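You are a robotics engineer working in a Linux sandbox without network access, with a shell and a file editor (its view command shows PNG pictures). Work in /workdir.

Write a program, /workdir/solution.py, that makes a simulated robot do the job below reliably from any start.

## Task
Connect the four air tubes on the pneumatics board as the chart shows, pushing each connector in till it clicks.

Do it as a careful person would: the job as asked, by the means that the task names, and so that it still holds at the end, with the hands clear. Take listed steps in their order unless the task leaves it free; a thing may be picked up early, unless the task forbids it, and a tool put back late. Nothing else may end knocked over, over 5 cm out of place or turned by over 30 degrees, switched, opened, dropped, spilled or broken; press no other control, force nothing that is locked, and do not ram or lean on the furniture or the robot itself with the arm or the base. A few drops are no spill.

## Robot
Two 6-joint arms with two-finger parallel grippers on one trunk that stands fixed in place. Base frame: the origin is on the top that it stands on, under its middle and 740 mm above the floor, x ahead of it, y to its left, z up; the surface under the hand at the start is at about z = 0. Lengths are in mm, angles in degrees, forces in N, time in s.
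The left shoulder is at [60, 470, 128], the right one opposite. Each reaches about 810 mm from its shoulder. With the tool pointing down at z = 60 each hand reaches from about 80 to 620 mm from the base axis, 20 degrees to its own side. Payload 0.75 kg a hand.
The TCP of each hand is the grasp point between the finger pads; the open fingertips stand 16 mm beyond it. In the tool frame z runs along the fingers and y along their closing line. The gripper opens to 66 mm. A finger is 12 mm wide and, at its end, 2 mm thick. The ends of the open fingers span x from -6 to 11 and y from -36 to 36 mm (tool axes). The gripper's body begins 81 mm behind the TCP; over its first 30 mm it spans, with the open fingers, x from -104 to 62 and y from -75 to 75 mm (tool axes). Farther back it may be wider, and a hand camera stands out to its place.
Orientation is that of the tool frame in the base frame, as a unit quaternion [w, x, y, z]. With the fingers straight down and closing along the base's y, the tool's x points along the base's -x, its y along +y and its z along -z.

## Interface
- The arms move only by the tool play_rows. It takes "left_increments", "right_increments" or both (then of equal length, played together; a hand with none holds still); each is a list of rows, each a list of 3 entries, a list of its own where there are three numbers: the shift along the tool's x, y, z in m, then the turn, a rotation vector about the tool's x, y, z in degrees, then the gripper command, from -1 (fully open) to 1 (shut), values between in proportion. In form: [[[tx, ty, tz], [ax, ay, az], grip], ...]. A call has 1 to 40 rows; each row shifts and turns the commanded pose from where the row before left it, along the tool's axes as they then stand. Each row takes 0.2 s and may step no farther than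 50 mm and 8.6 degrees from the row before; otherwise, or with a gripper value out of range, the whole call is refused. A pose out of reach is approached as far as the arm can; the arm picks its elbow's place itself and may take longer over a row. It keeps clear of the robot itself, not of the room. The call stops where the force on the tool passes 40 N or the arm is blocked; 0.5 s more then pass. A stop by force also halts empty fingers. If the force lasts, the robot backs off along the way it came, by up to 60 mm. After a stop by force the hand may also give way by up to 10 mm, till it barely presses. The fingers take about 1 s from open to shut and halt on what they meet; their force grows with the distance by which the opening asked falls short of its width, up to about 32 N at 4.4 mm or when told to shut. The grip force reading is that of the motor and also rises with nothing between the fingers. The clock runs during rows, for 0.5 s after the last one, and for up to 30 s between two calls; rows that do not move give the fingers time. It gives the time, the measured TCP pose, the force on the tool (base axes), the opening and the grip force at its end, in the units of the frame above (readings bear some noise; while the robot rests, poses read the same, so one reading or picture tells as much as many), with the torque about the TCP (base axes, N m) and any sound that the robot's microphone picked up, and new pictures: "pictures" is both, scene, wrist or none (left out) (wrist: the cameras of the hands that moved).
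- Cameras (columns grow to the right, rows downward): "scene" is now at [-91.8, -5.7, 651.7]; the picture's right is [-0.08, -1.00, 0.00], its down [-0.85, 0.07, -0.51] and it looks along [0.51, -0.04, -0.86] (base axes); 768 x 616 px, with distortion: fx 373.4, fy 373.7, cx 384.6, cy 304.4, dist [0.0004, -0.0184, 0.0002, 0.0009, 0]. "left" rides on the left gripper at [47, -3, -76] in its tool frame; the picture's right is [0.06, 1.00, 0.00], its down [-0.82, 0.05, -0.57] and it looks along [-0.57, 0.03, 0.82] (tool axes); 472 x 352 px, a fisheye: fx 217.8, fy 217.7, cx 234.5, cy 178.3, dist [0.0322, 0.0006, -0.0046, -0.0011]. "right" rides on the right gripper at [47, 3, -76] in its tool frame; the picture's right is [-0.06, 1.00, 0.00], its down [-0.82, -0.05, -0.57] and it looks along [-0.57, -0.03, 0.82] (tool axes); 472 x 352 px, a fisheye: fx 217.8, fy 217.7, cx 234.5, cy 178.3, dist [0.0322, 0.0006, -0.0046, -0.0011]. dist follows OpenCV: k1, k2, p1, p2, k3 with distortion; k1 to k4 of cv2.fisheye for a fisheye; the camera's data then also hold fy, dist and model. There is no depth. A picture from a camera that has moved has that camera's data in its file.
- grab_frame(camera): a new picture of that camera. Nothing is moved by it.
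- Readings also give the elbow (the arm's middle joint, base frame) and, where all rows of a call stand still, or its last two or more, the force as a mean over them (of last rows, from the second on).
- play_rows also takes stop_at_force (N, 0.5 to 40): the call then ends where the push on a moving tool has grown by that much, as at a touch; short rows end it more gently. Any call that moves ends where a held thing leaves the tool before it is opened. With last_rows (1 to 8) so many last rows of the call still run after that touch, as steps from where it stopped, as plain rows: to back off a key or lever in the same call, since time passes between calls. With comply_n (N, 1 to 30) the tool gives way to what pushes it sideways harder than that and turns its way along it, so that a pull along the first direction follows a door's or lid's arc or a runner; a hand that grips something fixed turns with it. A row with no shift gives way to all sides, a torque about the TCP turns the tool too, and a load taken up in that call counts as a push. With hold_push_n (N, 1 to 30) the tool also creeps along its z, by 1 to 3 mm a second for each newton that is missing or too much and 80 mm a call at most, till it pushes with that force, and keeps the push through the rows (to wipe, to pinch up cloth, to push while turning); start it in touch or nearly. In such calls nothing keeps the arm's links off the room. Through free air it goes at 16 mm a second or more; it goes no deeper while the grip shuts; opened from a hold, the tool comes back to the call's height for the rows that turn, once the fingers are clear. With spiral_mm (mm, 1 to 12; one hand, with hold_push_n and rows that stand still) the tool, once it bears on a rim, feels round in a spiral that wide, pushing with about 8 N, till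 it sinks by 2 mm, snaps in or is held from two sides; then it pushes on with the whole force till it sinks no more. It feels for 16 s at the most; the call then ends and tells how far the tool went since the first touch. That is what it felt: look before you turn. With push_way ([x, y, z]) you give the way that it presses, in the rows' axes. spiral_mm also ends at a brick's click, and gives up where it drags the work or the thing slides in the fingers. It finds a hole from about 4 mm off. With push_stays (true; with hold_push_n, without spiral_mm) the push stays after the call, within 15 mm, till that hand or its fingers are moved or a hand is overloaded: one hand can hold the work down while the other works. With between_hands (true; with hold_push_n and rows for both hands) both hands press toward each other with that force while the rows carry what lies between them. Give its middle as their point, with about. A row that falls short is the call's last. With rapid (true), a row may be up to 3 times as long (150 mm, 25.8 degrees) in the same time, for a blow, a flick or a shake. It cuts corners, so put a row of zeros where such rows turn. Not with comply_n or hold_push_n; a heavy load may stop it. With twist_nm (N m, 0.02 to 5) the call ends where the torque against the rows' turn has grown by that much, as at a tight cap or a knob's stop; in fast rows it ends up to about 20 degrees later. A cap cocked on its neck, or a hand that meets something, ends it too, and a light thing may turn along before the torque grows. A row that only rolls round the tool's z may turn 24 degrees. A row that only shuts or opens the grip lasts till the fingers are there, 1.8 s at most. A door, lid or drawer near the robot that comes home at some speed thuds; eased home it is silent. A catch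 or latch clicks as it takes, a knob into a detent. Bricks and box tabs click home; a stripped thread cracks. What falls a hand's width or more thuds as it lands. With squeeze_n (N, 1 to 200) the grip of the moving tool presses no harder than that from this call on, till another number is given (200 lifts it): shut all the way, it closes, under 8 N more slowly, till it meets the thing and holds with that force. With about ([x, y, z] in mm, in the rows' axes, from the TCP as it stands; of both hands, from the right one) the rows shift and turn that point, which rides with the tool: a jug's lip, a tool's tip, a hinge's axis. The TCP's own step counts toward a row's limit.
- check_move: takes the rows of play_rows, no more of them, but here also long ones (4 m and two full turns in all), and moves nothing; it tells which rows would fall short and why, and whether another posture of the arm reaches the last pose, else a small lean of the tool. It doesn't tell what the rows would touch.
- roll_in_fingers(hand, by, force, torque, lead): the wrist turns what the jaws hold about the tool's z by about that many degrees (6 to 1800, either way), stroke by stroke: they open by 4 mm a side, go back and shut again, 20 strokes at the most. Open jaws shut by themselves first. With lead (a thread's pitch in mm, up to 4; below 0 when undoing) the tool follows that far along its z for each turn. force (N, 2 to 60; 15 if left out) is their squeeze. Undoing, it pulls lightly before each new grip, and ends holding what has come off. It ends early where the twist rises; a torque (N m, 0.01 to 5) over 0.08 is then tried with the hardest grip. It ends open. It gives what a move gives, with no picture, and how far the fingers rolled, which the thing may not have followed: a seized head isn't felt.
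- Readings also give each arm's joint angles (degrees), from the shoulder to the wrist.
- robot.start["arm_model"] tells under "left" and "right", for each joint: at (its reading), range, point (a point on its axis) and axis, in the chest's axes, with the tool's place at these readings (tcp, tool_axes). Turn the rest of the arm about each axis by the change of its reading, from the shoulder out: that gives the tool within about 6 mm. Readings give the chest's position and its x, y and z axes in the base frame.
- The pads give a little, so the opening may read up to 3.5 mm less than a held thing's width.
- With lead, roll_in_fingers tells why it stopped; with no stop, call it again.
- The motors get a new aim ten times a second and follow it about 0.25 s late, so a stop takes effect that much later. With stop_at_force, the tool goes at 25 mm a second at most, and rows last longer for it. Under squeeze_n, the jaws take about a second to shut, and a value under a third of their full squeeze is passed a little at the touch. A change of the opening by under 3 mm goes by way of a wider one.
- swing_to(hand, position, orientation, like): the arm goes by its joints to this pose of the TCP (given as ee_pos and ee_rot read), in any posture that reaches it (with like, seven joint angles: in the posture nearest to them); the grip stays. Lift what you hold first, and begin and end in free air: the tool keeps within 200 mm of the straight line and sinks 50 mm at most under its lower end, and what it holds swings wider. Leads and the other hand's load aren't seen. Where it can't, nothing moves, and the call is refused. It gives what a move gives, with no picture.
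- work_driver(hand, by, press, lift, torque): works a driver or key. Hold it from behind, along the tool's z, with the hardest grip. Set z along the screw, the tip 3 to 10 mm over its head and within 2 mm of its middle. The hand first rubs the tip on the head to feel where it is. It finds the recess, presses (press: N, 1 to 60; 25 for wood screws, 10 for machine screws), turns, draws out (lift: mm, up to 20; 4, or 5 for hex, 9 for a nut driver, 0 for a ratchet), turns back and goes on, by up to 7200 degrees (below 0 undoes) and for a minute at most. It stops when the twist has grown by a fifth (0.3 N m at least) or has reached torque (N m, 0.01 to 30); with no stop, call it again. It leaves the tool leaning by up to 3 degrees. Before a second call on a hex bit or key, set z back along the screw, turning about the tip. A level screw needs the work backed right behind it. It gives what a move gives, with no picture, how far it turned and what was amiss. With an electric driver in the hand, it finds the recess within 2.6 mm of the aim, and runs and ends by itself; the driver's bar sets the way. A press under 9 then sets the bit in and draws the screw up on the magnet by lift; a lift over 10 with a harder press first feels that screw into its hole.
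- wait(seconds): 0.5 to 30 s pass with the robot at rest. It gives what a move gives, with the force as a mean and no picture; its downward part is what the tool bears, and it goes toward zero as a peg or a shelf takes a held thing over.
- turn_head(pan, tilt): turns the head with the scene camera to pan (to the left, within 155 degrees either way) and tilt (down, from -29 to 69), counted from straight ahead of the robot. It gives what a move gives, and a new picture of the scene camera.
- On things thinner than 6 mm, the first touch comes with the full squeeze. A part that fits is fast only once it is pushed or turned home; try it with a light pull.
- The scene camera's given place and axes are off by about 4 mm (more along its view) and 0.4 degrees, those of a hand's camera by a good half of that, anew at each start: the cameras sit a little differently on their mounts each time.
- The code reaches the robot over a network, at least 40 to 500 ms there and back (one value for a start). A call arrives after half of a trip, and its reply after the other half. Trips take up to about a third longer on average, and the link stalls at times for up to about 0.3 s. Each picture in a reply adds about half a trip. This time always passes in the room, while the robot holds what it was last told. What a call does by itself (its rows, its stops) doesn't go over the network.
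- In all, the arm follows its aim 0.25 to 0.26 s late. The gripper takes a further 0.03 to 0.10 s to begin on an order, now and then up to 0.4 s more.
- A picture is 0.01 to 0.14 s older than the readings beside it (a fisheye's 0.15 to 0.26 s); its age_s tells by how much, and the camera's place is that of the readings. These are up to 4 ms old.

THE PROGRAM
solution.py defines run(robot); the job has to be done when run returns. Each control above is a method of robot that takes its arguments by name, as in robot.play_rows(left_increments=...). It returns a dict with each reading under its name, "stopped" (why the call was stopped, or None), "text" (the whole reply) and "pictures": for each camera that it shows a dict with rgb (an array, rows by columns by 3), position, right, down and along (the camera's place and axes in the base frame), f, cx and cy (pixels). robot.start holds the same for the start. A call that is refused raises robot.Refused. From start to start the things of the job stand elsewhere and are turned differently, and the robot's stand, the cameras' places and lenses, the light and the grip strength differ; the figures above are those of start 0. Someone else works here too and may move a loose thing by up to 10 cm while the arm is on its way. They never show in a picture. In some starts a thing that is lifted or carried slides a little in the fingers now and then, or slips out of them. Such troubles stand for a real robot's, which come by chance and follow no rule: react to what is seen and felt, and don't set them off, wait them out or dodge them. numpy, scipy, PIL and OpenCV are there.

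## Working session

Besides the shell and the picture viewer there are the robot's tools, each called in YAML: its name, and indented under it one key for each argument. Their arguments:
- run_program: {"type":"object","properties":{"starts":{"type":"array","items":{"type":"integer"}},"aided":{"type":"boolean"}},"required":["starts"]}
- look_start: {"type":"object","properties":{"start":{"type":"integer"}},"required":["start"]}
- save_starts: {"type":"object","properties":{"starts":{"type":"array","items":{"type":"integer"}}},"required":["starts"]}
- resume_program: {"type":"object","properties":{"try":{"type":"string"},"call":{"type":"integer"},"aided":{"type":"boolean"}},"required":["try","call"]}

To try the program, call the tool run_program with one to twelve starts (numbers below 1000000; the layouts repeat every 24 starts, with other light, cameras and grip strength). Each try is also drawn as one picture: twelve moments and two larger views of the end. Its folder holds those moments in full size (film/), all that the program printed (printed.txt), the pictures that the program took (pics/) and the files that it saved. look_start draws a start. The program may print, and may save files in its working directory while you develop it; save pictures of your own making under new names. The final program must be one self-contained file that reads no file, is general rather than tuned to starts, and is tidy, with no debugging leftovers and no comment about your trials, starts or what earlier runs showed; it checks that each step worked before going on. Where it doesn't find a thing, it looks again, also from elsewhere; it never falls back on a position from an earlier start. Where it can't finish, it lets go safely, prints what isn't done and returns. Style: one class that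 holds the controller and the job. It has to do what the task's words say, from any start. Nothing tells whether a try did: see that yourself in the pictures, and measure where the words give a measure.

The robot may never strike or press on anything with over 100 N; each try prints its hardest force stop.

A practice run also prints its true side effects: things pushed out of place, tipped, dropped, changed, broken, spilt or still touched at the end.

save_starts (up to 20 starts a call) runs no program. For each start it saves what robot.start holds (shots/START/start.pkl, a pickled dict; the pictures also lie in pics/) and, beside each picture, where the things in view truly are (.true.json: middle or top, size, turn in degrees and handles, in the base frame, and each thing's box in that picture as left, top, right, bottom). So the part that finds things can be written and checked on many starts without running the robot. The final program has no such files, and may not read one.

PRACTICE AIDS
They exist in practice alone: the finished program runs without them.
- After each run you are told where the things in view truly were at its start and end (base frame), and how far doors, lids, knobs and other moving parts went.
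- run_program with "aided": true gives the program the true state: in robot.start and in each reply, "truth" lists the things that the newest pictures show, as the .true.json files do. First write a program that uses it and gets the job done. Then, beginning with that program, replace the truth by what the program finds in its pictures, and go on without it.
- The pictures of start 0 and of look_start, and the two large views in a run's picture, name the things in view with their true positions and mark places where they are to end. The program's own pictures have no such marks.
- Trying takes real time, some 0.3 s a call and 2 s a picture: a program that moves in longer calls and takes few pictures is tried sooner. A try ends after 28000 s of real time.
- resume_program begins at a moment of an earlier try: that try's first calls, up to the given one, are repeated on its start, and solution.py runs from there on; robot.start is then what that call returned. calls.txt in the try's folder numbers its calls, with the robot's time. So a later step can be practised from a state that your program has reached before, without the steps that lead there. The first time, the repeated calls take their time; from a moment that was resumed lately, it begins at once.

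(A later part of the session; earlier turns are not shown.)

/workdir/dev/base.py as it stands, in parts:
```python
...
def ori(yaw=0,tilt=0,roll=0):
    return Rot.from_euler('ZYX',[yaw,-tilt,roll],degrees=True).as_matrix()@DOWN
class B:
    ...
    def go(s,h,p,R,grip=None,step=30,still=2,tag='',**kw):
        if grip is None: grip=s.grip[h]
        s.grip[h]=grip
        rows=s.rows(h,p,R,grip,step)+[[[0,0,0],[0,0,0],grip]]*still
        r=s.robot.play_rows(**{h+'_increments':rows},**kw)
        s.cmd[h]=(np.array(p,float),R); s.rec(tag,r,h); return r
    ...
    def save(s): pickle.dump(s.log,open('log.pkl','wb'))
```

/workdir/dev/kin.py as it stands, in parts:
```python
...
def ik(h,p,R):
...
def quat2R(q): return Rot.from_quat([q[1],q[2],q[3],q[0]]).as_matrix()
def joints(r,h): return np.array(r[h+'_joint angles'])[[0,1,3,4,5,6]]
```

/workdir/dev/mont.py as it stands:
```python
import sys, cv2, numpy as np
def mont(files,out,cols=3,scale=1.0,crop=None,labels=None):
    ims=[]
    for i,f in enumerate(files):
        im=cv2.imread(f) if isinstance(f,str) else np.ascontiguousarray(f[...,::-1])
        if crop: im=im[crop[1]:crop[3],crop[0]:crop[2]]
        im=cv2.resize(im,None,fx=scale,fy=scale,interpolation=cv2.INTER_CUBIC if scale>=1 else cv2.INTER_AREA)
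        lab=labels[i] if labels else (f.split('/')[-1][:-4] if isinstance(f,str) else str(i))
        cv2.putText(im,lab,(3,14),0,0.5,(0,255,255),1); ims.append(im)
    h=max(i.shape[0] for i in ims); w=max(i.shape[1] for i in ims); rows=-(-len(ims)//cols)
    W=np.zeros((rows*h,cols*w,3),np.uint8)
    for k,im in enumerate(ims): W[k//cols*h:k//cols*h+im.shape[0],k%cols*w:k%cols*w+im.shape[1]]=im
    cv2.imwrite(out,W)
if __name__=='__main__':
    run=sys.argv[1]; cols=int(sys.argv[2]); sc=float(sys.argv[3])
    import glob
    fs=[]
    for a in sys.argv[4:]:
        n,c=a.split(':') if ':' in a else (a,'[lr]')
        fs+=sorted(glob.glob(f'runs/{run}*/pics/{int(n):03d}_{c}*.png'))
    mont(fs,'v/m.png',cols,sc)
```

```bash
cd /workdir; sed -n 2,4p runs/005_start0/printed.txt | cut -c1-900; python3 -c "
import sys; sys.path.insert(0,'dev')
from kin import *
import pickle
try:
    import matplotlib; print('mpl')
except Exception as e: print(e)
np.set_printoptions(suppress=True,linewidth=200)
L=pickle.load(open('runs/005_start0/log.pkl','rb'))
h='right'
for tag,cmd,r in L[2:60]:
    q=joints(r,h); pm=np.array(r[h+'_ee_pos']); Rm=quat2R(r[h+'_ee_rot'])
    qm=ik(h,pm,Rm); qc=ik(h,*cmd[h])
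    if tag=='': q0=qc; print(q0.round(1))
    print('%5.2f'%(qc-q0)[0],(q-q0).round(1),(qm-qc).round(2),r[h+'_wrist_force'])
"; python3 dev/mont.py 005 3 1.3 90 91 94 97 
```

```text
{'stopped': None, 'text': 'right hand would fall short: row 10, 11, 12, 13, 14, 15, 16, 17, 18 (row 10: the arm is stretched; short by 14.0 mm and 0.0 degrees; no clear posture reaches the last pose from here)', 'right hand would fall short': 'row 10, 11, 12, 13, 14, 15, 16, 17, 18 (row 10: the arm is stretched; short by 14.0 mm and 0.0 degrees; no clear posture reaches the last pose from here)', 'truth': [{'name': 'yellow air tube', 'centre': [196.0, -210.0, 3.0], 'corners': [[134.0, -195.0, 2.0], [138.0, -239.0, 2.0], [280.0, -228.0, 7.0], [274.0, -175.0, 7.0]], 'top_z': 8.0}, {'name': 'yellow connector', 'centre': [296.0, -172.0, 7.0], 'size': [13.0, 13.0, 38.0], 'yaw': -84.0, 'tilt': 90, 'foot_top_z': [0.0, 13.0]}, {'name': 'yellow connector', 'centre': [302.0, -226.0, 7.0], 'size': [13.0, 13.0, 38.0], 'yaw': -85.0, 'tilt': 88, 'foot_top_z': [-1.0, 14.0]}, {'name': 'blue air tube', '
2  t 4.3 cmd [ 380. -370.   80.] err [1.9 3.5 4.2] rot [-0.  -0.7  0.6] F [1.9, 1.3, 4.4] w 66.1 0.0 stop None 
3 st t 5.2 cmd [ 380.  -368.4   79.5] err [0.8 2.4 2.7] rot [ 0.2 -0.5  0.4] F [-1.8, 0.7, 2.0] w 66.1 0.0 stop None 
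No module named 'matplotlib'
[ 24.4 -10.8 137.9 -26.4  27.7  45.2]
 0.00 [ 0.6 -0.2 -0.6 -0.4  0.3  0.1] [ 0.59 -0.26 -0.43 -0.6   0.12  0.37] [1.9, 1.3, 4.4]
 0.25 [ 0.6  0.1 -0.5  0.2  0.3  0.1] [ 0.34 -0.28 -0.13 -0.22 -0.12  0.12] [-1.8, 0.7, 2.0]
 0.50 [ 0.6  0.1 -0.5  0.2  0.3  0.6] [ 0.12 -0.44  0.04 -0.47 -0.18  0.35] [-0.2, -0.5, 2.2]
 0.75 [ 0.6  0.4 -0.5  0.7  0.7  0.8] [-0.11 -0.35  0.35 -0.42 -0.1   0.57] [-4.2, -3.9, 0.5]
 1.00 [ 0.6  0.8 -0.6  0.9  1.   1. ] [-0.47 -0.25  0.5  -0.12 -0.06 -0.01] [-6.0, -4.5, -1.2]
 1.25 [ 1.   0.8 -0.6  0.9  1.3  1.4] [-0.17 -0.44  0.67 -0.58 -0.02  0.4 ] [-5.8, -5.1, -0.7]
 1.50 [ 1.1  1.2 -1.1  1.8  1.5  1.2] [-0.46 -0.37  0.56  0.36 -0.15 -0.27] [-6.0, -3.9, -2.3]
 1.25 [ 1.1  1.2 -1.1  0.7  1.6  1.8] [-0.09 -0.11  0.23 -0.66  0.32  0.81] [-1.8, -2.2, 0.0]
 1.00 [ 1.1  1.2 -1.1  0.5  1.4  1.7] [ 0.19  0.1   0.03 -0.73  0.36  1.15] [1.9, -0.9, 0.0]
 0.75 [ 1.1  1.2 -1.1  0.7  1.2  0.9] [ 0.36  0.33 -0.23 -0.29  0.38  0.38] [2.9, 2.3, -2.4]
 0.50 [ 1.1  1.2 -1.1  0.2  0.8  0.9] [ 0.62  0.65 -0.55 -0.47  0.32  0.69] [7.3, 4.4, 0.2]
 0.25 [ 0.7  0.9 -0.7 -0.2  0.3  0.9] [ 0.45  0.63 -0.43 -0.46  0.08  0.69] [7.1, 5.1, -1.8]
 0.00 [ 0.3  0.7 -0.6  0.   0.2  0.3] [ 0.2   0.68 -0.46 -0.02  0.02  0.24] [6.6, 5.5, -1.6]
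-0.25 [ 0.1  0.4 -0.1 -0.2 -0.2 -0.2] [ 0.37  0.65 -0.36  0.06  0.09  0.11] [4.2, 4.9, -2.7]
-0.50 [-0.1  0.1  0.1 -0.3 -0.4 -0.3] [ 0.4   0.57 -0.43  0.23  0.22  0.2 ] [7.0, 4.4, -1.1]
-0.75 [-0.3  0.   0.3 -1.3 -0.4 -0.1] [ 0.45  0.7  -0.44 -0.48  0.29  0.6 ] [7.2, 3.7, -0.9]
-1.00 [-0.3 -0.5  0.6 -1.8 -0.7  0.1] [ 0.69  0.42 -0.35 -0.76  0.35  1.17] [6.3, 4.2, -0.7]
-1.25 [-0.7 -0.6  0.7 -1.4 -1.  -0.7] [ 0.48  0.63 -0.52 -0.13  0.17  0.5 ] [7.2, 5.0, -1.3]
-1.50 [-1.1 -1.   1.1 -1.4 -1.4 -1.4] [ 0.45  0.49 -0.33 -0.26  0.05  0.5 ] [6.3, 5.3, -1.8]
-1.25 [-1.2 -1.   1.1 -1.5 -1.3 -0.9] [-0.03  0.16 -0.06 -0.12 -0.15  0.17] [2.1, -1.1, -0.5]
-1.00 [-1.2 -1.   1.1 -1.  -0.9 -1. ] [-0.29 -0.05  0.22  0.13 -0.03 -0.09] [-0.5, -0.6, -2.4]
-0.75 [-1.1 -1.   1.1 -1.1 -0.8 -0.8] [-0.35 -0.28  0.42 -0.42 -0.12  0.05] [-3.7, -3.6, 1.4]
-0.50 [-1.  -1.   1.1 -0.2 -0.6 -0.9] [-0.55 -0.5   0.61  0.51 -0.18 -0.54] [-5.1, -2.9, -1.6]
-0.25 [-0.6 -0.7  0.9 -0.6 -0.4 -0.1] [-0.37 -0.52  0.73 -0.21 -0.19  0.1 ] [-5.7, -4.6, -0.8]
 0.00 [-0.3 -0.3  0.4 -0.4  0.3  0.1] [-0.29 -0.33  0.49 -0.36  0.26  0.21] [-6.3, -4.3, -1.0]
 0.25 [-0.   0.   0.3 -0.3  0.4  0.7] [-0.34 -0.21  0.51 -0.41  0.1   0.24] [-6.1, -4.0, -0.2]
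 0.50 [ 0.3  0.1  0.2 -0.4  0.4  1.2] [-0.29 -0.38  0.67 -0.76 -0.1   0.46] [-6.1, -4.7, 0.1]
 0.75 [ 0.3  0.5 -0.2  0.6  0.5  0.9] [-0.49 -0.25  0.63 -0.33 -0.27  0.43] [-6.4, -4.3, -1.6]
 0.75 [ 0.3  0.5 -0.3  0.6  0.5  0.9] [-0.44 -0.22  0.48 -0.22 -0.17  0.24] [-5.0, -3.1, -0.5]
[ 54.6  12.5 108.6 -34.6  46.   76.2]
 0.00 [-0.4  0.1  0.1 -0.   0.4 -0.3] [-0.4   0.07  0.13 -0.05  0.5  -0.21] [-3.3, -6.9, 1.0]
 0.25 [-0.   0.2  0.1 -0.1  0.5 -0. ] [-0.31 -0.07  0.33 -0.37  0.33 -0.21] [-3.9, -7.8, 1.3]
 0.50 [ 0.2  0.5 -0.2  0.1  0.8  0.2] [-0.37 -0.07  0.4  -0.4   0.31 -0.33] [-4.7, -8.6, -0.9]
 0.75 [ 0.4  0.7 -0.3  0.3  0.8  0.5] [-0.39 -0.05  0.48 -0.6   0.18 -0.16] [-3.9, -7.3, 0.0]
 1.00 [ 0.7  0.9 -0.7  0.5  1.4  0.7] [-0.32 -0.08  0.38 -0.54  0.41 -0.21] [-4.8, -8.1, 0.1]
 1.25 [ 0.8  1.  -0.7  0.7  1.4  1. ] [-0.51 -0.32  0.7  -0.63 -0.03 -0.31] [-3.1, -7.4, 0.3]
 1.50 [ 1.2  1.3 -0.9  0.8  1.7  1.3] [-0.33 -0.26  0.63 -0.72  0.25 -0.13] [-4.7, -8.3, 0.4]
 1.25 [ 1.2  1.3 -1.   0.9  1.7  1.3] [-0.05  0.04  0.26 -0.4   0.57  0.07] [-5.0, -7.1, 0.0]
 1.00 [ 1.2  1.3 -1.1  0.8  1.6  1.3] [ 0.22  0.31 -0.09 -0.25  0.74  0.29] [-1.9, -3.0, 0.1]
 0.75 [ 1.2  1.3 -1.1  0.7  1.4  1. ] [ 0.38  0.57 -0.3  -0.11  0.68  0.25] [0.1, 2.2, -0.8]
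 0.50 [ 1.   1.3 -1.  -0.   0.9  0.8] [ 0.45  0.74 -0.36 -0.59  0.35  0.25] [4.3, 7.4, -0.9]
 0.25 [ 0.7  1.3 -0.8 -0.1  0.7  0.6] [ 0.39  0.98 -0.42 -0.44  0.43  0.46] [4.6, 8.8, -1.2]
 0.00 [ 0.4  1.3 -0.7 -0.1  0.7  0.2] [ 0.39  1.22 -0.66 -0.17  0.6   0.23] [4.4, 8.2, -2.2]
-0.25 [ 0.2  0.7 -0.  -0.6 -0.2  0.1] [ 0.4   0.94 -0.12 -0.57  0.13  0.56] [5.2, 9.1, -2.5]
-0.50 [-0.2  0.7  0.1 -0.6 -0.3 -0.2] [ 0.33  1.13 -0.31 -0.28  0.21  0.5 ] [5.2, 8.6, -1.8]
-0.75 [-0.3  0.4  0.4 -1.1 -0.4 -0.4] [ 0.44  1.03 -0.24 -0.48  0.32  0.47] [4.6, 8.3, -2.4]
-1.00 [-0.6  0.3  0.4 -1.1 -0.5 -0.7] [ 0.37  1.27 -0.6  -0.14  0.59  0.18] [6.0, 8.8, -2.3]
-1.25 [-0.9 -0.2  0.9 -1.5 -1.2 -1. ] [ 0.37  1.03 -0.28 -0.41  0.12  0.38] [4.7, 9.1, -2.1]
-1.50 [-1.2 -0.4  1.  -1.6 -1.3 -1.4] [ 0.29  1.02 -0.4  -0.21  0.25  0.22] [5.2, 9.8, -2.6]
-1.25 [-1.2 -0.4  1.1 -1.6 -1.3 -1.4] [ 0.04  0.76 -0.1  -0.47 -0.02 -0.01] [5.5, 7.0, -1.9]
-1.00 [-1.2 -0.4  1.1 -1.2 -0.6 -1.2] [-0.23  0.5   0.1  -0.25  0.45 -0.21] [1.2, 0.4, -1.3]
-0.75 [-1.  -0.4  1.1 -1.4 -0.7 -0.6] [-0.27  0.22  0.41 -0.8   0.07  0.23] [-0.3, -2.9, 0.1]
-0.50 [-0.9 -0.4  1.  -1.1 -0.6 -0.5] [-0.35  0.06  0.56 -0.74 -0.08  0.16] [-2.2, -3.1, -1.0]
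-0.25 [-0.7 -0.4  0.7 -0.7 -0.1 -0.5] [-0.4  -0.2   0.61 -0.61  0.14 -0.2 ] [-4.9, -7.9, 0.0]
 0.00 [-0.3 -0.1  0.5 -0.6  0.3 -0.2] [-0.35 -0.16  0.59 -0.67  0.24 -0.11] [-3.8, -8.4, -0.4]
 0.25 [-0.2  0.   0.3 -0.2  0.3 -0. ] [-0.41 -0.32  0.63 -0.65  0.09 -0.05] [-4.2, -8.5, -1.2]
 0.50 [ 0.2  0.3  0.1 -0.   0.6  0.3] [-0.36 -0.29  0.73 -0.56  0.07 -0.25] [-3.7, -8.3, 0.0]
 0.75 [ 0.5  0.7 -0.3  0.1  1.   0.6] [-0.25 -0.04  0.42 -0.77  0.34 -0.09] [-4.8, -8.3, 0.5]
 0.75 [ 0.5  0.8 -0.5  0.2  1.1  0.6] [-0.24  0.01  0.34 -0.73  0.29  0.03] [-4.1, -6.5, 0.3]Traceback (most recent call last):
  File "/workdir/dev/mont.py", line 21, in <module>
    mont(fs,'v/m.png',cols,sc)
    ~~~~^^^^^^^^^^^^^^^^^^^^^^
  File "/workdir/dev/mont.py", line 10, in mont
    h=max(i.shape[0] for i in ims); w=max(i.shape[1] for i in ims); rows=-(-len(ims)//cols)
ValueError: max() iterable argument is empty
```

```bash
cd /workdir; ls runs/005_start0/pics/*.png | tr '\n' ' '; python3 dev/mont.py 005 2 1.5 92 93 96 99 100
```

```text
runs/005_start0/pics/000_left.png runs/005_start0/pics/000_right.png runs/005_start0/pics/000_scene.png runs/005_start0/pics/003_right.png runs/005_start0/pics/039_right.png runs/005_start0/pics/074_right.png runs/005_start0/pics/110_right.png runs/005_start0/pics/111_right.png runs/005_start0/pics/115_right.png runs/005_start0/pics/119_right.png Traceback (most recent call last):
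  File "/workdir/dev/mont.py", line 21, in <module>
    mont(fs,'v/m.png',cols,sc)
    ~~~~^^^^^^^^^^^^^^^^^^^^^^
  File "/workdir/dev/mont.py", line 10, in mont
    h=max(i.shape[0] for i in ims); w=max(i.shape[1] for i in ims); rows=-(-len(ims)//cols)
ValueError: max() iterable argument is empty
```

View /workdir/v/m.png

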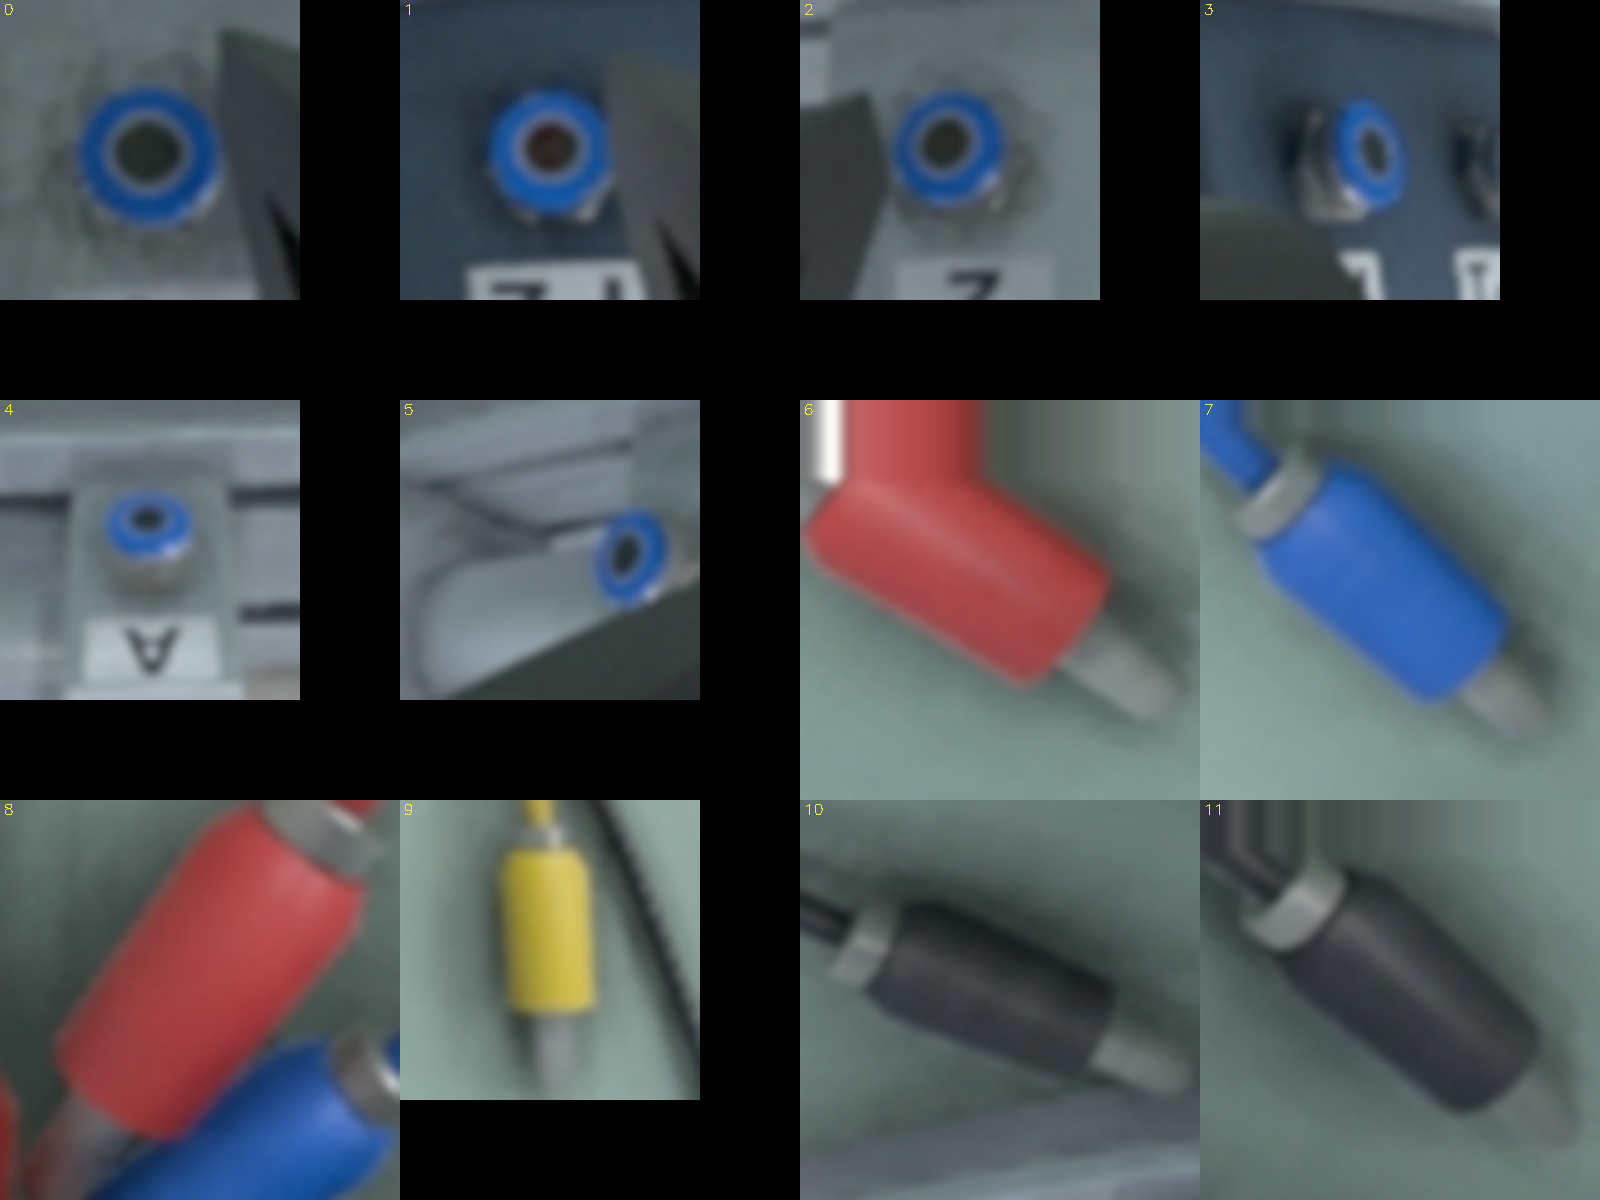

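```bash
cd /workdir; python3 dev/mont.py 005 2 1.3 110 111 115 119; tail -5 runs/005_start0/calls.txt
```

```text
96 97.4 s play_rows
97 98.7 s play_rows
98 100.0 s play_rows
99 101.3 s play_rows
100 102.6 s play_rows
```

View /workdir/v/m.png

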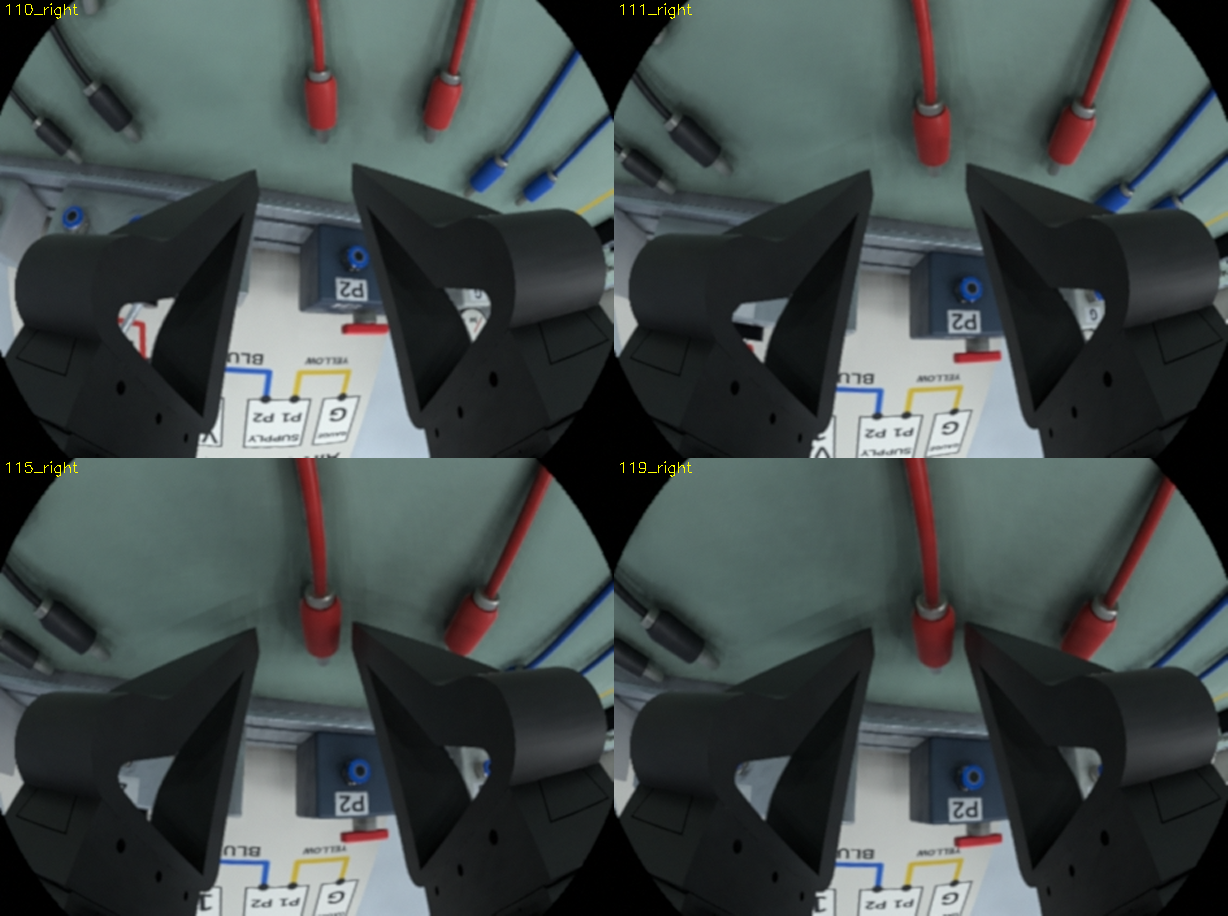

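```bash
cd /workdir; cat > dev/e3.py <<'EOF'
def reach(h,p,R):
    q=ik(h,p,R)
    return q is not None and q[1]<62 and q[2]>15 and q[4]>15 and abs(q[5])<165 and q[2]<160
def run(robot):
    b=B(robot); rng=np.random.default_rng(1)
    try:
        for h,ys in (('right',np.linspace(-400,60,26)),('left',np.linspace(180,-20,10))):
            home=b.cmd[h]
            b.go(h,[300,ys[0],200],ori(0,10),pictures='none')
            for y in ys:
                while True:
                    p=np.array([rng.uniform(250,365),y,rng.uniform(55,170)])
                    aim=np.degrees(np.arctan2(-130-y,600))
                    R=ori(aim+rng.uniform(-25,25),rng.uniform(10,42),rng.uniform(-20,20))
                    if reach(h,p,R) and reach(h,(p+b.cmd[h][0])/2,R): break
                b.go(h,p,R,pictures='wrist',tag=h)
            b.go(h,b.cmd[h][0]+[0,0,60]+[0,40 if h=='left' else -60,0],b.cmd[h][1],pictures='none')
            b.go(h,*home,pictures='none')
    finally: b.save()
EOF
cat dev/kin.py dev/base.py dev/e3.py > solution.py
```

```text
(no output)
```

run_program:
  starts: [0,1,10]
  aided: true

```text
start 0: the program ran to its end; ended at 89 s after 42 calls; force stops 0; side effects: none; picture: runs/006_start0/film.png
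truly, at the start (base frame, mm): yellow air tube middle [196.0, -210.0, 3.0]; yellow connector middle [296.0, -172.0, 7.0], turned -84.0 degrees; yellow connector middle [302.0, -226.0, 7.0], turned -85.0 degrees; blue air tube middle [252.0, 51.0, 3.0]; blue connector middle [349.0, 95.0, 7.0], turned -80.0 degrees; blue connector middle [358.0, 42.0, 7.0], turned -80.0 degrees; black air tube middle [294.0, -242.0, 3.0]; black connector middle [371.0, -168.0, 7.0], turned -61.0 degrees; black connector middle [397.0, -216.0, 7.0], turned -61.0 degrees; red air tube middle [242.0, -85.0, 3.0]; red connector middle [327.0, -21.0, 7.0], turned -68.0 degrees; red connector middle [348.0, -71.0, 7.0], turned -68.0 degrees; exhaust silencer middle [420.0, 334.0, 32.0], turned -90.0 degrees; valve terminal leaflet middle [587.0, 570.0, 133.0], turned -90.0 degrees; solenoid coil middle [341.0, 352.0, 14.0], turned -90.0 degrees; exhaust silencer middle [420.0, 282.0, 32.0], turned -90.0 degrees
truly, at the end (base frame, mm): yellow air tube middle [196.0, -210.0, 3.0]; yellow connector middle [296.0, -172.0, 7.0], turned -84.0 degrees; yellow connector middle [302.0, -226.0, 7.0], turned -85.0 degrees; blue air tube middle [252.0, 51.0, 3.0]; blue connector middle [349.0, 95.0, 7.0], turned -80.0 degrees; blue connector middle [358.0, 42.0, 7.0], turned -80.0 degrees; black air tube middle [294.0, -242.0, 3.0]; black connector middle [371.0, -168.0, 7.0], turned -61.0 degrees; black connector middle [397.0, -216.0, 7.0], turned -61.0 degrees; red air tube middle [242.0, -85.0, 3.0]; red connector middle [327.0, -21.0, 7.0], turned -68.0 degrees; red connector middle [348.0, -71.0, 7.0], turned -68.0 degrees; exhaust silencer middle [420.0, 334.0, 32.0], turned -90.0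 degrees; valve terminal leaflet middle [587.0, 570.0, 133.0], turned -90.0 degrees; solenoid coil middle [341.0, 352.0, 14.0], turned -90.0 degrees; exhaust silencer middle [420.0, 282.0, 32.0], turned -90.0 degrees
4] F [4.3, 13.1, -1.2] w 66.1 0.0 stop None 
23 right t 45.7 cmd [264.8 -13.6  98.3] err [ 3.6 -0.9 36.9] rot [ 1.3 12.6 -2.8] F [-4.1, -14.9, -2.8] w 66.1 0.1 stop None 
24 right t 47.4 cmd [317.4   4.8 151.6] err [11.5 -2.9 24. ] rot [ 1.2 13.1 -2.3] F [-6.8, -15.4, -5.1] w 66.1 0.0 stop None 
25 right t 49.0 cmd [292.3  23.2  67.6] err [10.8 -8.6 54. ] rot [ 3.1 11.8  6.2] F [-4.4, -10.5, -1.1] w 66.1 0.1 stop None 
26 right t 51.8 cmd [286.   41.6 121.3] err [15.3 -8.4 47.7] rot [ 3.1 11.7  6.3] F [4.9, 14.1, 0.3] w 66.1 0.1 stop None 
27 right t 53.5 cmd [337.3  60.  123.7] err [10.9 -4.1 46.1] rot [ 3.7 12.   6.7] F [-9.4, -18.9, -5.9] w 66.1 0.0 stop None 
28  t 55.3 cmd [337.3   0.  183.7] err [32.1 -3.9 32. ] rot [ 3.2 12.3  6.3] F [7.5, 13.7, 2.9] w 66.1 0.1 stop None 
29  t 58.9 cmd [ 335.5 -360.1  267.4] err [ 84.7 -10.1   9.8] rot [ 4.9 12.   6.5] F [-11.4, -1.5, -7.0] w 66.1 0.1 stop None 
30  t 62.2 cmd [300. 180. 200.] err [ 0.1  4.  -2.6] rot [ 0.9  0.1 -0.3] F [-4.9, 7.5, -2.9] w 65.9 0.2 stop None 
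31 left t 64.5 cmd [258.9 180.  111.2] err [ 3.9  2.3 -3.1] rot [ 1.3 -0.4  0.8] F [4.1, -5.9, 0.4] w 65.9 0.1 stop None 
32 left t 66.7 cmd [340.3 157.8  88.9] err [0.  0.2 1.1] rot [ 0.8 -0.3 -0.7] F [-0.3, -0.6, 3.1] w 65.9 0.0 stop None 
33 left t 68.6 cmd [361.  135.6 101.2] err [-4.   2.5 -3.4] rot [ 1.   0.2 -0.2] F [-6.6, 3.3, 1.3] w 65.9 0.0 stop None 
34 left t 71.0 cmd [334.4 113.3  76.6] err [ 2.4  5.9 -2.8] rot [ 1.  -0.1 -0. ] F [-2.6, 8.2, -0.6] w 65.9 0.0 stop None 
35 left t 72.9 cmd [294.9  91.1 167.1] err [ 3.2  1.  -8.8] rot [ 1.7 -0.1 -0. ] F [4.3, -9.8, 0.9] w 65.9 0.0 stop None 
36 left t 75.0 cmd [285.5  68.9 100.5] err [-1.3  1.3 -3.3] rot [ 1.3 -0.4 -0.8] F [-4.9, 11.3, -0.8] w 65.9 0.0 stop None 
37 left t 77.2 cmd [337.2  46.7  96.4] err [ -1.   -0.9 -12.1] rot [1.6 0.  0. ] F [3.9, -10.7, -1.7] w 65.9 0.1 stop None 
38 left t 79.0 cmd [307.9  24.4  56.9] err [ 5.5  2.8 -3. ] rot [ 0.9 -0.7  0.4] F [2.3, -3.0, 3.1] w 65.9 0.1 stop None 
39 left t 80.9 cmd [284.9   2.2 169.9] err [  3.    4.3 -17. ] rot [2.3 0.  0.5] F [0.0, 1.0, -4.4] w 65.9 0.1 stop None 
40 left t 82.6 cmd [342.7 -20.  127.5] err [ 0.   0.6 -1.3] rot [ 0.8 -0.6  0.2] F [-1.3, -1.0, 3.0] w 65.9 0.1 stop None 
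41  t 84.4 cmd [342.7  20.  187.5] err [ -0.4  -4.1 -11.6] rot [ 1.6 -0.1 -0.2] F [4.6, -10.1, -0.7] w 65.9 0.1 stop None 
42  t 88.7 cmd [395.9 468.1 260.8] err [-1.4 -0.9  0.6] rot [-0.1  0.3  0. ] F [-8.1, -1.4, -5.6] w 65.9 0.1 stop None

start 1: the program ran to its end; ended at 83 s after 42 calls; force stops 0; side effects: none; picture: runs/006_start1/film.png
truly, at the start (base frame, mm): yellow air tube middle [226.0, -189.0, 3.0]; yellow connector middle [319.0, -137.0, 7.0], turned -76.0 degrees; yellow connector middle [333.0, -190.0, 7.0], turned -76.0 degrees; blue air tube middle [242.0, 148.0, 3.0]; blue connector middle [345.0, 121.0, 7.0], turned -119.0 degrees; blue connector middle [319.0, 74.0, 7.0], turned -119.0 degrees; black air tube middle [286.0, -315.0, 3.0]; black connector middle [391.0, -335.0, 7.0], turned -115.0 degrees; black connector middle [368.0, -384.0, 7.0], turned -115.0 degrees; red air tube middle [217.0, -9.0, 3.0]; red connector middle [323.0, 7.0, 7.0], turned -96.0 degrees; red connector middle [317.0, -47.0, 7.0], turned -96.0 degrees; exhaust silencer middle [420.0, 334.0, 32.0], turned -90.0 degrees; valve terminal leaflet middle [586.0, 570.0, 133.0], turned -90.0 degrees; solenoid coil middle [341.0, 352.0, 14.0], turned -90.0 degrees; exhaust silencer middle [420.0, 282.0, 32.0], turned -90.0 degrees
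truly, at the end (base frame, mm): yellow air tube middle [226.0, -189.0, 3.0]; yellow connector middle [319.0, -137.0, 7.0], turned -76.0 degrees; yellow connector middle [333.0, -190.0, 7.0], turned -76.0 degrees; blue air tube middle [242.0, 148.0, 3.0]; blue connector middle [345.0, 121.0, 7.0], turned -119.0 degrees; blue connector middle [319.0, 74.0, 7.0], turned -119.0 degrees; black air tube middle [286.0, -315.0, 3.0]; black connector middle [391.0, -335.0, 7.0], turned -115.0 degrees; black connector middle [368.0, -384.0, 7.0], turned -115.0 degrees; red air tube middle [217.0, -9.0, 3.0]; red connector middle [323.0, 7.0, 7.0], turned -96.0 degrees; red connector middle [317.0, -47.0, 7.0], turned -96.0 degrees; circuit chart middle [600.0, -140.0, 133.0], turned -89.0 degrees; exhaust silencer middle [420.0, 334.0, 32.0], turned -90.0 degrees; valve terminal leaflet middle [586.0, 570.0, 133.0], turned -90.0 degrees; solenoid coil middle [341.0, 352.0, 14.0], turned -90.0 degrees
 F [4.6, 12.2, 0.0] w 66.1 0.0 stop None 
23 right t 43.4 cmd [264.8 -13.6  98.3] err [ 1.5  1.8 50.7] rot [ 2.2 16.7 -3.1] F [-5.0, -14.2, -3.3] w 66.1 0.1 stop None 
24 right t 45.1 cmd [317.4   4.8 151.6] err [18.4  0.3 31.8] rot [ 2.3 17.1 -3.3] F [4.6, 6.6, 3.4] w 66.1 0.1 stop None 
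25 right t 46.2 cmd [292.3  23.2  67.6] err [ 31.2 -14.   98.8] rot [ 8.7 13.3 17.3] F [0.7, -0.1, 2.6] w 66.1 0.1 stop None 
26 right t 48.8 cmd [286.   41.6 121.3] err [ 34.8 -21.2  89.6] rot [ 7.5 14.1 16.9] F [6.3, 12.7, 2.8] w 66.1 0.1 stop None 
27 right t 50.5 cmd [337.3  60.  123.7] err [30.6 -9.6 90.1] rot [ 8.1 14.1 17.1] F [-8.6, -15.3, -6.5] w 66.1 0.0 stop None 
28  t 52.1 cmd [337.3   0.  183.7] err [61.2 -9.6 68.1] rot [ 7.8 14.4 16.7] F [11.1, 16.1, 6.8] w 66.1 0.0 stop None 
29  t 55.0 cmd [ 399.2 -438.2  267. ] err [133. 154. -21.] rot [10.7  3.8 17.1] F [9.0, 3.7, 2.0] w 66.1 0.1 stop None 
30  t 58.2 cmd [300. 180. 200.] err [-2.1  2.8 -2.6] rot [ 1.  -0.2  0.3] F [-3.6, 7.3, -2.5] w 65.9 0.0 stop None 
31 left t 60.4 cmd [258.9 180.  111.2] err [ 2.3  1.2 -3.9] rot [ 1.1 -0.5  0.6] F [4.2, -6.6, -0.3] w 65.9 0.0 stop None 
32 left t 62.4 cmd [340.3 157.8  88.9] err [ 0.1 -0.7  0.6] rot [ 0.8 -0.5 -0.5] F [-1.4, 2.2, 2.8] w 65.9 0.1 stop None 
33 left t 64.2 cmd [361.  135.6 101.2] err [-2.3  1.6 -3. ] rot [ 0.8 -0.1 -0.2] F [-6.1, 4.3, 1.1] w 65.9 0.0 stop None 
34 left t 66.5 cmd [334.4 113.3  76.6] err [ 2.6  4.4 -1.5] rot [ 1.1 -0.3  0.1] F [-3.7, 8.6, 0.8] w 65.9 0.0 stop None 
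35 left t 68.3 cmd [294.9  91.1 167.1] err [ 1.1 -1.1 -8.4] rot [ 1.7 -0.3  0.1] F [4.0, -8.9, -0.7] w 65.9 0.0 stop None 
36 left t 70.3 cmd [285.5  68.9 100.5] err [-1.5  1.3 -4.1] rot [ 1.1 -0.7 -0.6] F [-4.9, 11.7, -0.3] w 65.9 0.0 stop None 
37 left t 72.4 cmd [337.2  46.7  96.4] err [ -0.1  -0.3 -11.2] rot [ 1.9 -0.2  0.2] F [4.2, -11.4, -1.3] w 65.9 0.1 stop None 
38 left t 74.0 cmd [307.9  24.4  56.9] err [ 5.   0.9 -3.2] rot [ 0.9 -0.6  0.3] F [2.7, -4.0, 0.8] w 65.9 0.1 stop None 
39 left t 75.9 cmd [284.9   2.2 169.9] err [  3.6   3.5 -16.2] rot [ 2.2 -0.2  0.4] F [-0.7, 2.5, -3.8] w 65.9 0.1 stop None 
40 left t 77.5 cmd [342.7 -20.  127.5] err [ 1.   0.2 -0.5] rot [ 0.8 -0.6  0.3] F [-0.6, -0.8, 2.8] w 65.9 0.0 stop None 
41  t 79.2 cmd [342.7  20.  187.5] err [ -0.2  -2.5 -11.7] rot [ 1.8  0.  -0.1] F [4.2, -10.7, -0.2] w 65.9 0.1 stop None 
42  t 83.3 cmd [395.7 470.  260.8] err [-1.  -1.3  0.4] rot [-0.2  0.1 -0.1] F [-7.5, -0.2, -5.3] w 65.9 0.0 stop None

start 10: the program ran to its end; ended at 91 s after 42 calls; force stops 0; side effects: none; picture: runs/006_start10/film.png
truly, at the start (base frame, mm): yellow air tube middle [270.0, -290.0, 3.0]; yellow connector middle [362.0, -235.0, 7.0], turned -74.0 degrees; yellow connector middle [377.0, -287.0, 7.0], turned -74.0 degrees; blue air tube middle [154.0, -92.0, 3.0]; blue connector middle [254.0, -55.0, 7.0], turned -85.0 degrees; blue connector middle [259.0, -109.0, 7.0], turned -85.0 degrees; black air tube middle [308.0, -497.0, 3.0]; black connector middle [374.0, -413.0, 7.0], turned -53.0 degrees; black connector middle [407.0, -456.0, 7.0], turned -53.0 degrees; red air tube middle [285.0, -22.0, 3.0]; red connector middle [389.0, -42.0, 7.0], turned -116.0 degrees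; red connector middle [366.0, -91.0, 7.0], turned -116.0 degrees; seal plate middle [220.0, 458.0, 12.0], turned -90.0 degrees; seal plate middle [220.0, 520.0, 12.0], turned -90.0 degrees; seal plate middle [220.0, 396.0, 12.0], turned -90.0 degrees; seal rest middle [220.0, 520.0, 5.0], turned -90.0 degrees
truly, at the end (base frame, mm): yellow air tube middle [270.0, -290.0, 3.0]; yellow connector middle [362.0, -235.0, 7.0], turned -74.0 degrees; yellow connector middle [377.0, -287.0, 7.0], turned -74.0 degrees; blue air tube middle [154.0, -92.0, 3.0]; blue connector middle [254.0, -55.0, 7.0], turned -85.0 degrees; blue connector middle [259.0, -109.0, 7.0], turned -85.0 degrees; black air tube middle [308.0, -497.0, 3.0]; black connector middle [374.0, -413.0, 7.0], turned -53.0 degrees; black connector middle [407.0, -456.0, 7.0], turned -53.0 degrees; red air tube middle [285.0, -22.0, 3.0]; red connector middle [389.0, -42.0, 7.0], turned -116.0 degrees; red connector middle [366.0, -91.0, 7.0], turned -116.0 degrees; seal plate middle [220.0, 458.0, 12.0], turned -90.0 degrees; seal plate middle [220.0, 520.0, 12.0], turned -90.0 degrees; seal plate middle [220.0, 396.0, 12.0], turned -90.0 degrees; seal rest middle [220.0, 520.0, 5.0], turned -90.0 degrees
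 [3.5, 12.3, -2.9] w 65.9 0.1 stop None 
23 right t 47.2 cmd [264.8 -13.6  98.3] err [ 1.6 -4.2 -0.8] rot [-0.9 -0.5 -0.6] F [-2.6, -12.6, -0.1] w 65.9 0.1 stop None 
24 right t 49.0 cmd [317.4   4.8 151.6] err [-3.   0.8 -5. ] rot [-0.6 -0.3 -0.2] F [-7.2, -15.1, -3.5] w 65.9 0.0 stop None 
25 right t 51.2 cmd [292.3  23.2  67.6] err [ 4.  -1.8 -2.2] rot [-1.2 -0.1  0.1] F [-7.3, -20.7, -1.7] w 65.9 0.1 stop None 
26 right t 54.0 cmd [286.   41.6 121.3] err [  4.6   0.3 -14.4] rot [-1.4 -0.1 -0.7] F [3.5, 13.4, -1.5] w 65.9 0.1 stop None 
27 right t 55.8 cmd [337.3  60.  123.7] err [ 0.3 -1.3 -2.7] rot [-0.9 -0.1  0.1] F [-6.0, -18.8, -2.7] w 65.9 0.1 stop None 
28  t 57.5 cmd [337.3   0.  183.7] err [  2.4   4.4 -11.7] rot [-1.3  0.1 -0.2] F [4.8, 15.6, 1.2] w 65.9 0.2 stop None 
29  t 61.2 cmd [ 298.7 -347.2  333.1] err [-2.4  3.5 -2.6] rot [-0.5  0.7 -0.2] F [-1.4, 1.2, -5.1] w 65.9 0.0 stop None 
30  t 64.5 cmd [300. 180. 200.] err [-0.5  2.4 -3.1] rot [ 1.1  0.1 -0.3] F [-4.4, 8.1, -3.6] w 66.2 0.0 stop None 
31 left t 66.8 cmd [258.9 180.  111.2] err [ 2.3  1.3 -3.6] rot [1.1 0.1 0.5] F [4.8, -6.6, 0.9] w 66.2 0.0 stop None 
32 left t 69.0 cmd [340.3 157.8  88.9] err [-1.9  2.  -0. ] rot [ 0.9 -0.3 -0.3] F [-1.5, 2.2, 3.6] w 66.2 0.1 stop None 
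33 left t 70.9 cmd [361.  135.6 101.2] err [-3.5  2.8 -4.1] rot [ 0.9  0.3 -0.4] F [-3.7, 2.5, -0.1] w 66.2 0.1 stop None 
34 left t 73.3 cmd [334.4 113.3  76.6] err [ 0.3  6.  -3.9] rot [1.2 0.1 0. ] F [-2.5, 9.4, -0.3] w 66.2 0.0 stop None 
35 left t 75.3 cmd [294.9  91.1 167.1] err [ 3.9  0.2 -8.1] rot [ 1.6  0.3 -0.3] F [4.7, -9.6, 1.8] w 66.2 0.1 stop None 
36 left t 77.5 cmd [285.5  68.9 100.5] err [-0.6  2.4 -4.2] rot [ 1.2 -0.1 -0.6] F [-4.6, 12.5, -1.8] w 66.2 0.1 stop None 
37 left t 79.7 cmd [337.2  46.7  96.4] err [ -0.9   0.3 -11.8] rot [ 1.7  0.1 -0.3] F [5.4, -10.3, -2.9] w 66.2 0.0 stop None 
38 left t 81.4 cmd [307.9  24.4  56.9] err [ 4.6  3.8 -4.1] rot [ 1.1 -0.3  0.1] F [1.1, -4.3, 1.4] w 66.2 0.1 stop None 
39 left t 83.4 cmd [284.9   2.2 169.9] err [  4.8   3.8 -14. ] rot [ 1.9 -0.2  0.5] F [0.2, 3.1, -5.0] w 66.2 0.0 stop None 
40 left t 85.2 cmd [342.7 -20.  127.5] err [ 0.5 -0.2 -0.1] rot [ 0.9 -0.5  0.1] F [0.6, -0.8, 4.2] w 66.2 0.1 stop None 
41  t 87.0 cmd [342.7  20.  187.5] err [  0.8  -2.5 -12.8] rot [ 1.8  0.1 -0.2] F [4.7, -11.6, -0.4] w 66.2 0.0 stop None 
42  t 91.2 cmd [300.3 470.5 324.2] err [ 0.6 -1.8  0.6] rot [ 0.2  0.2 -0.3] F [-5.3, -1.2, -6.9] w 66.2 0.1 stop None
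```

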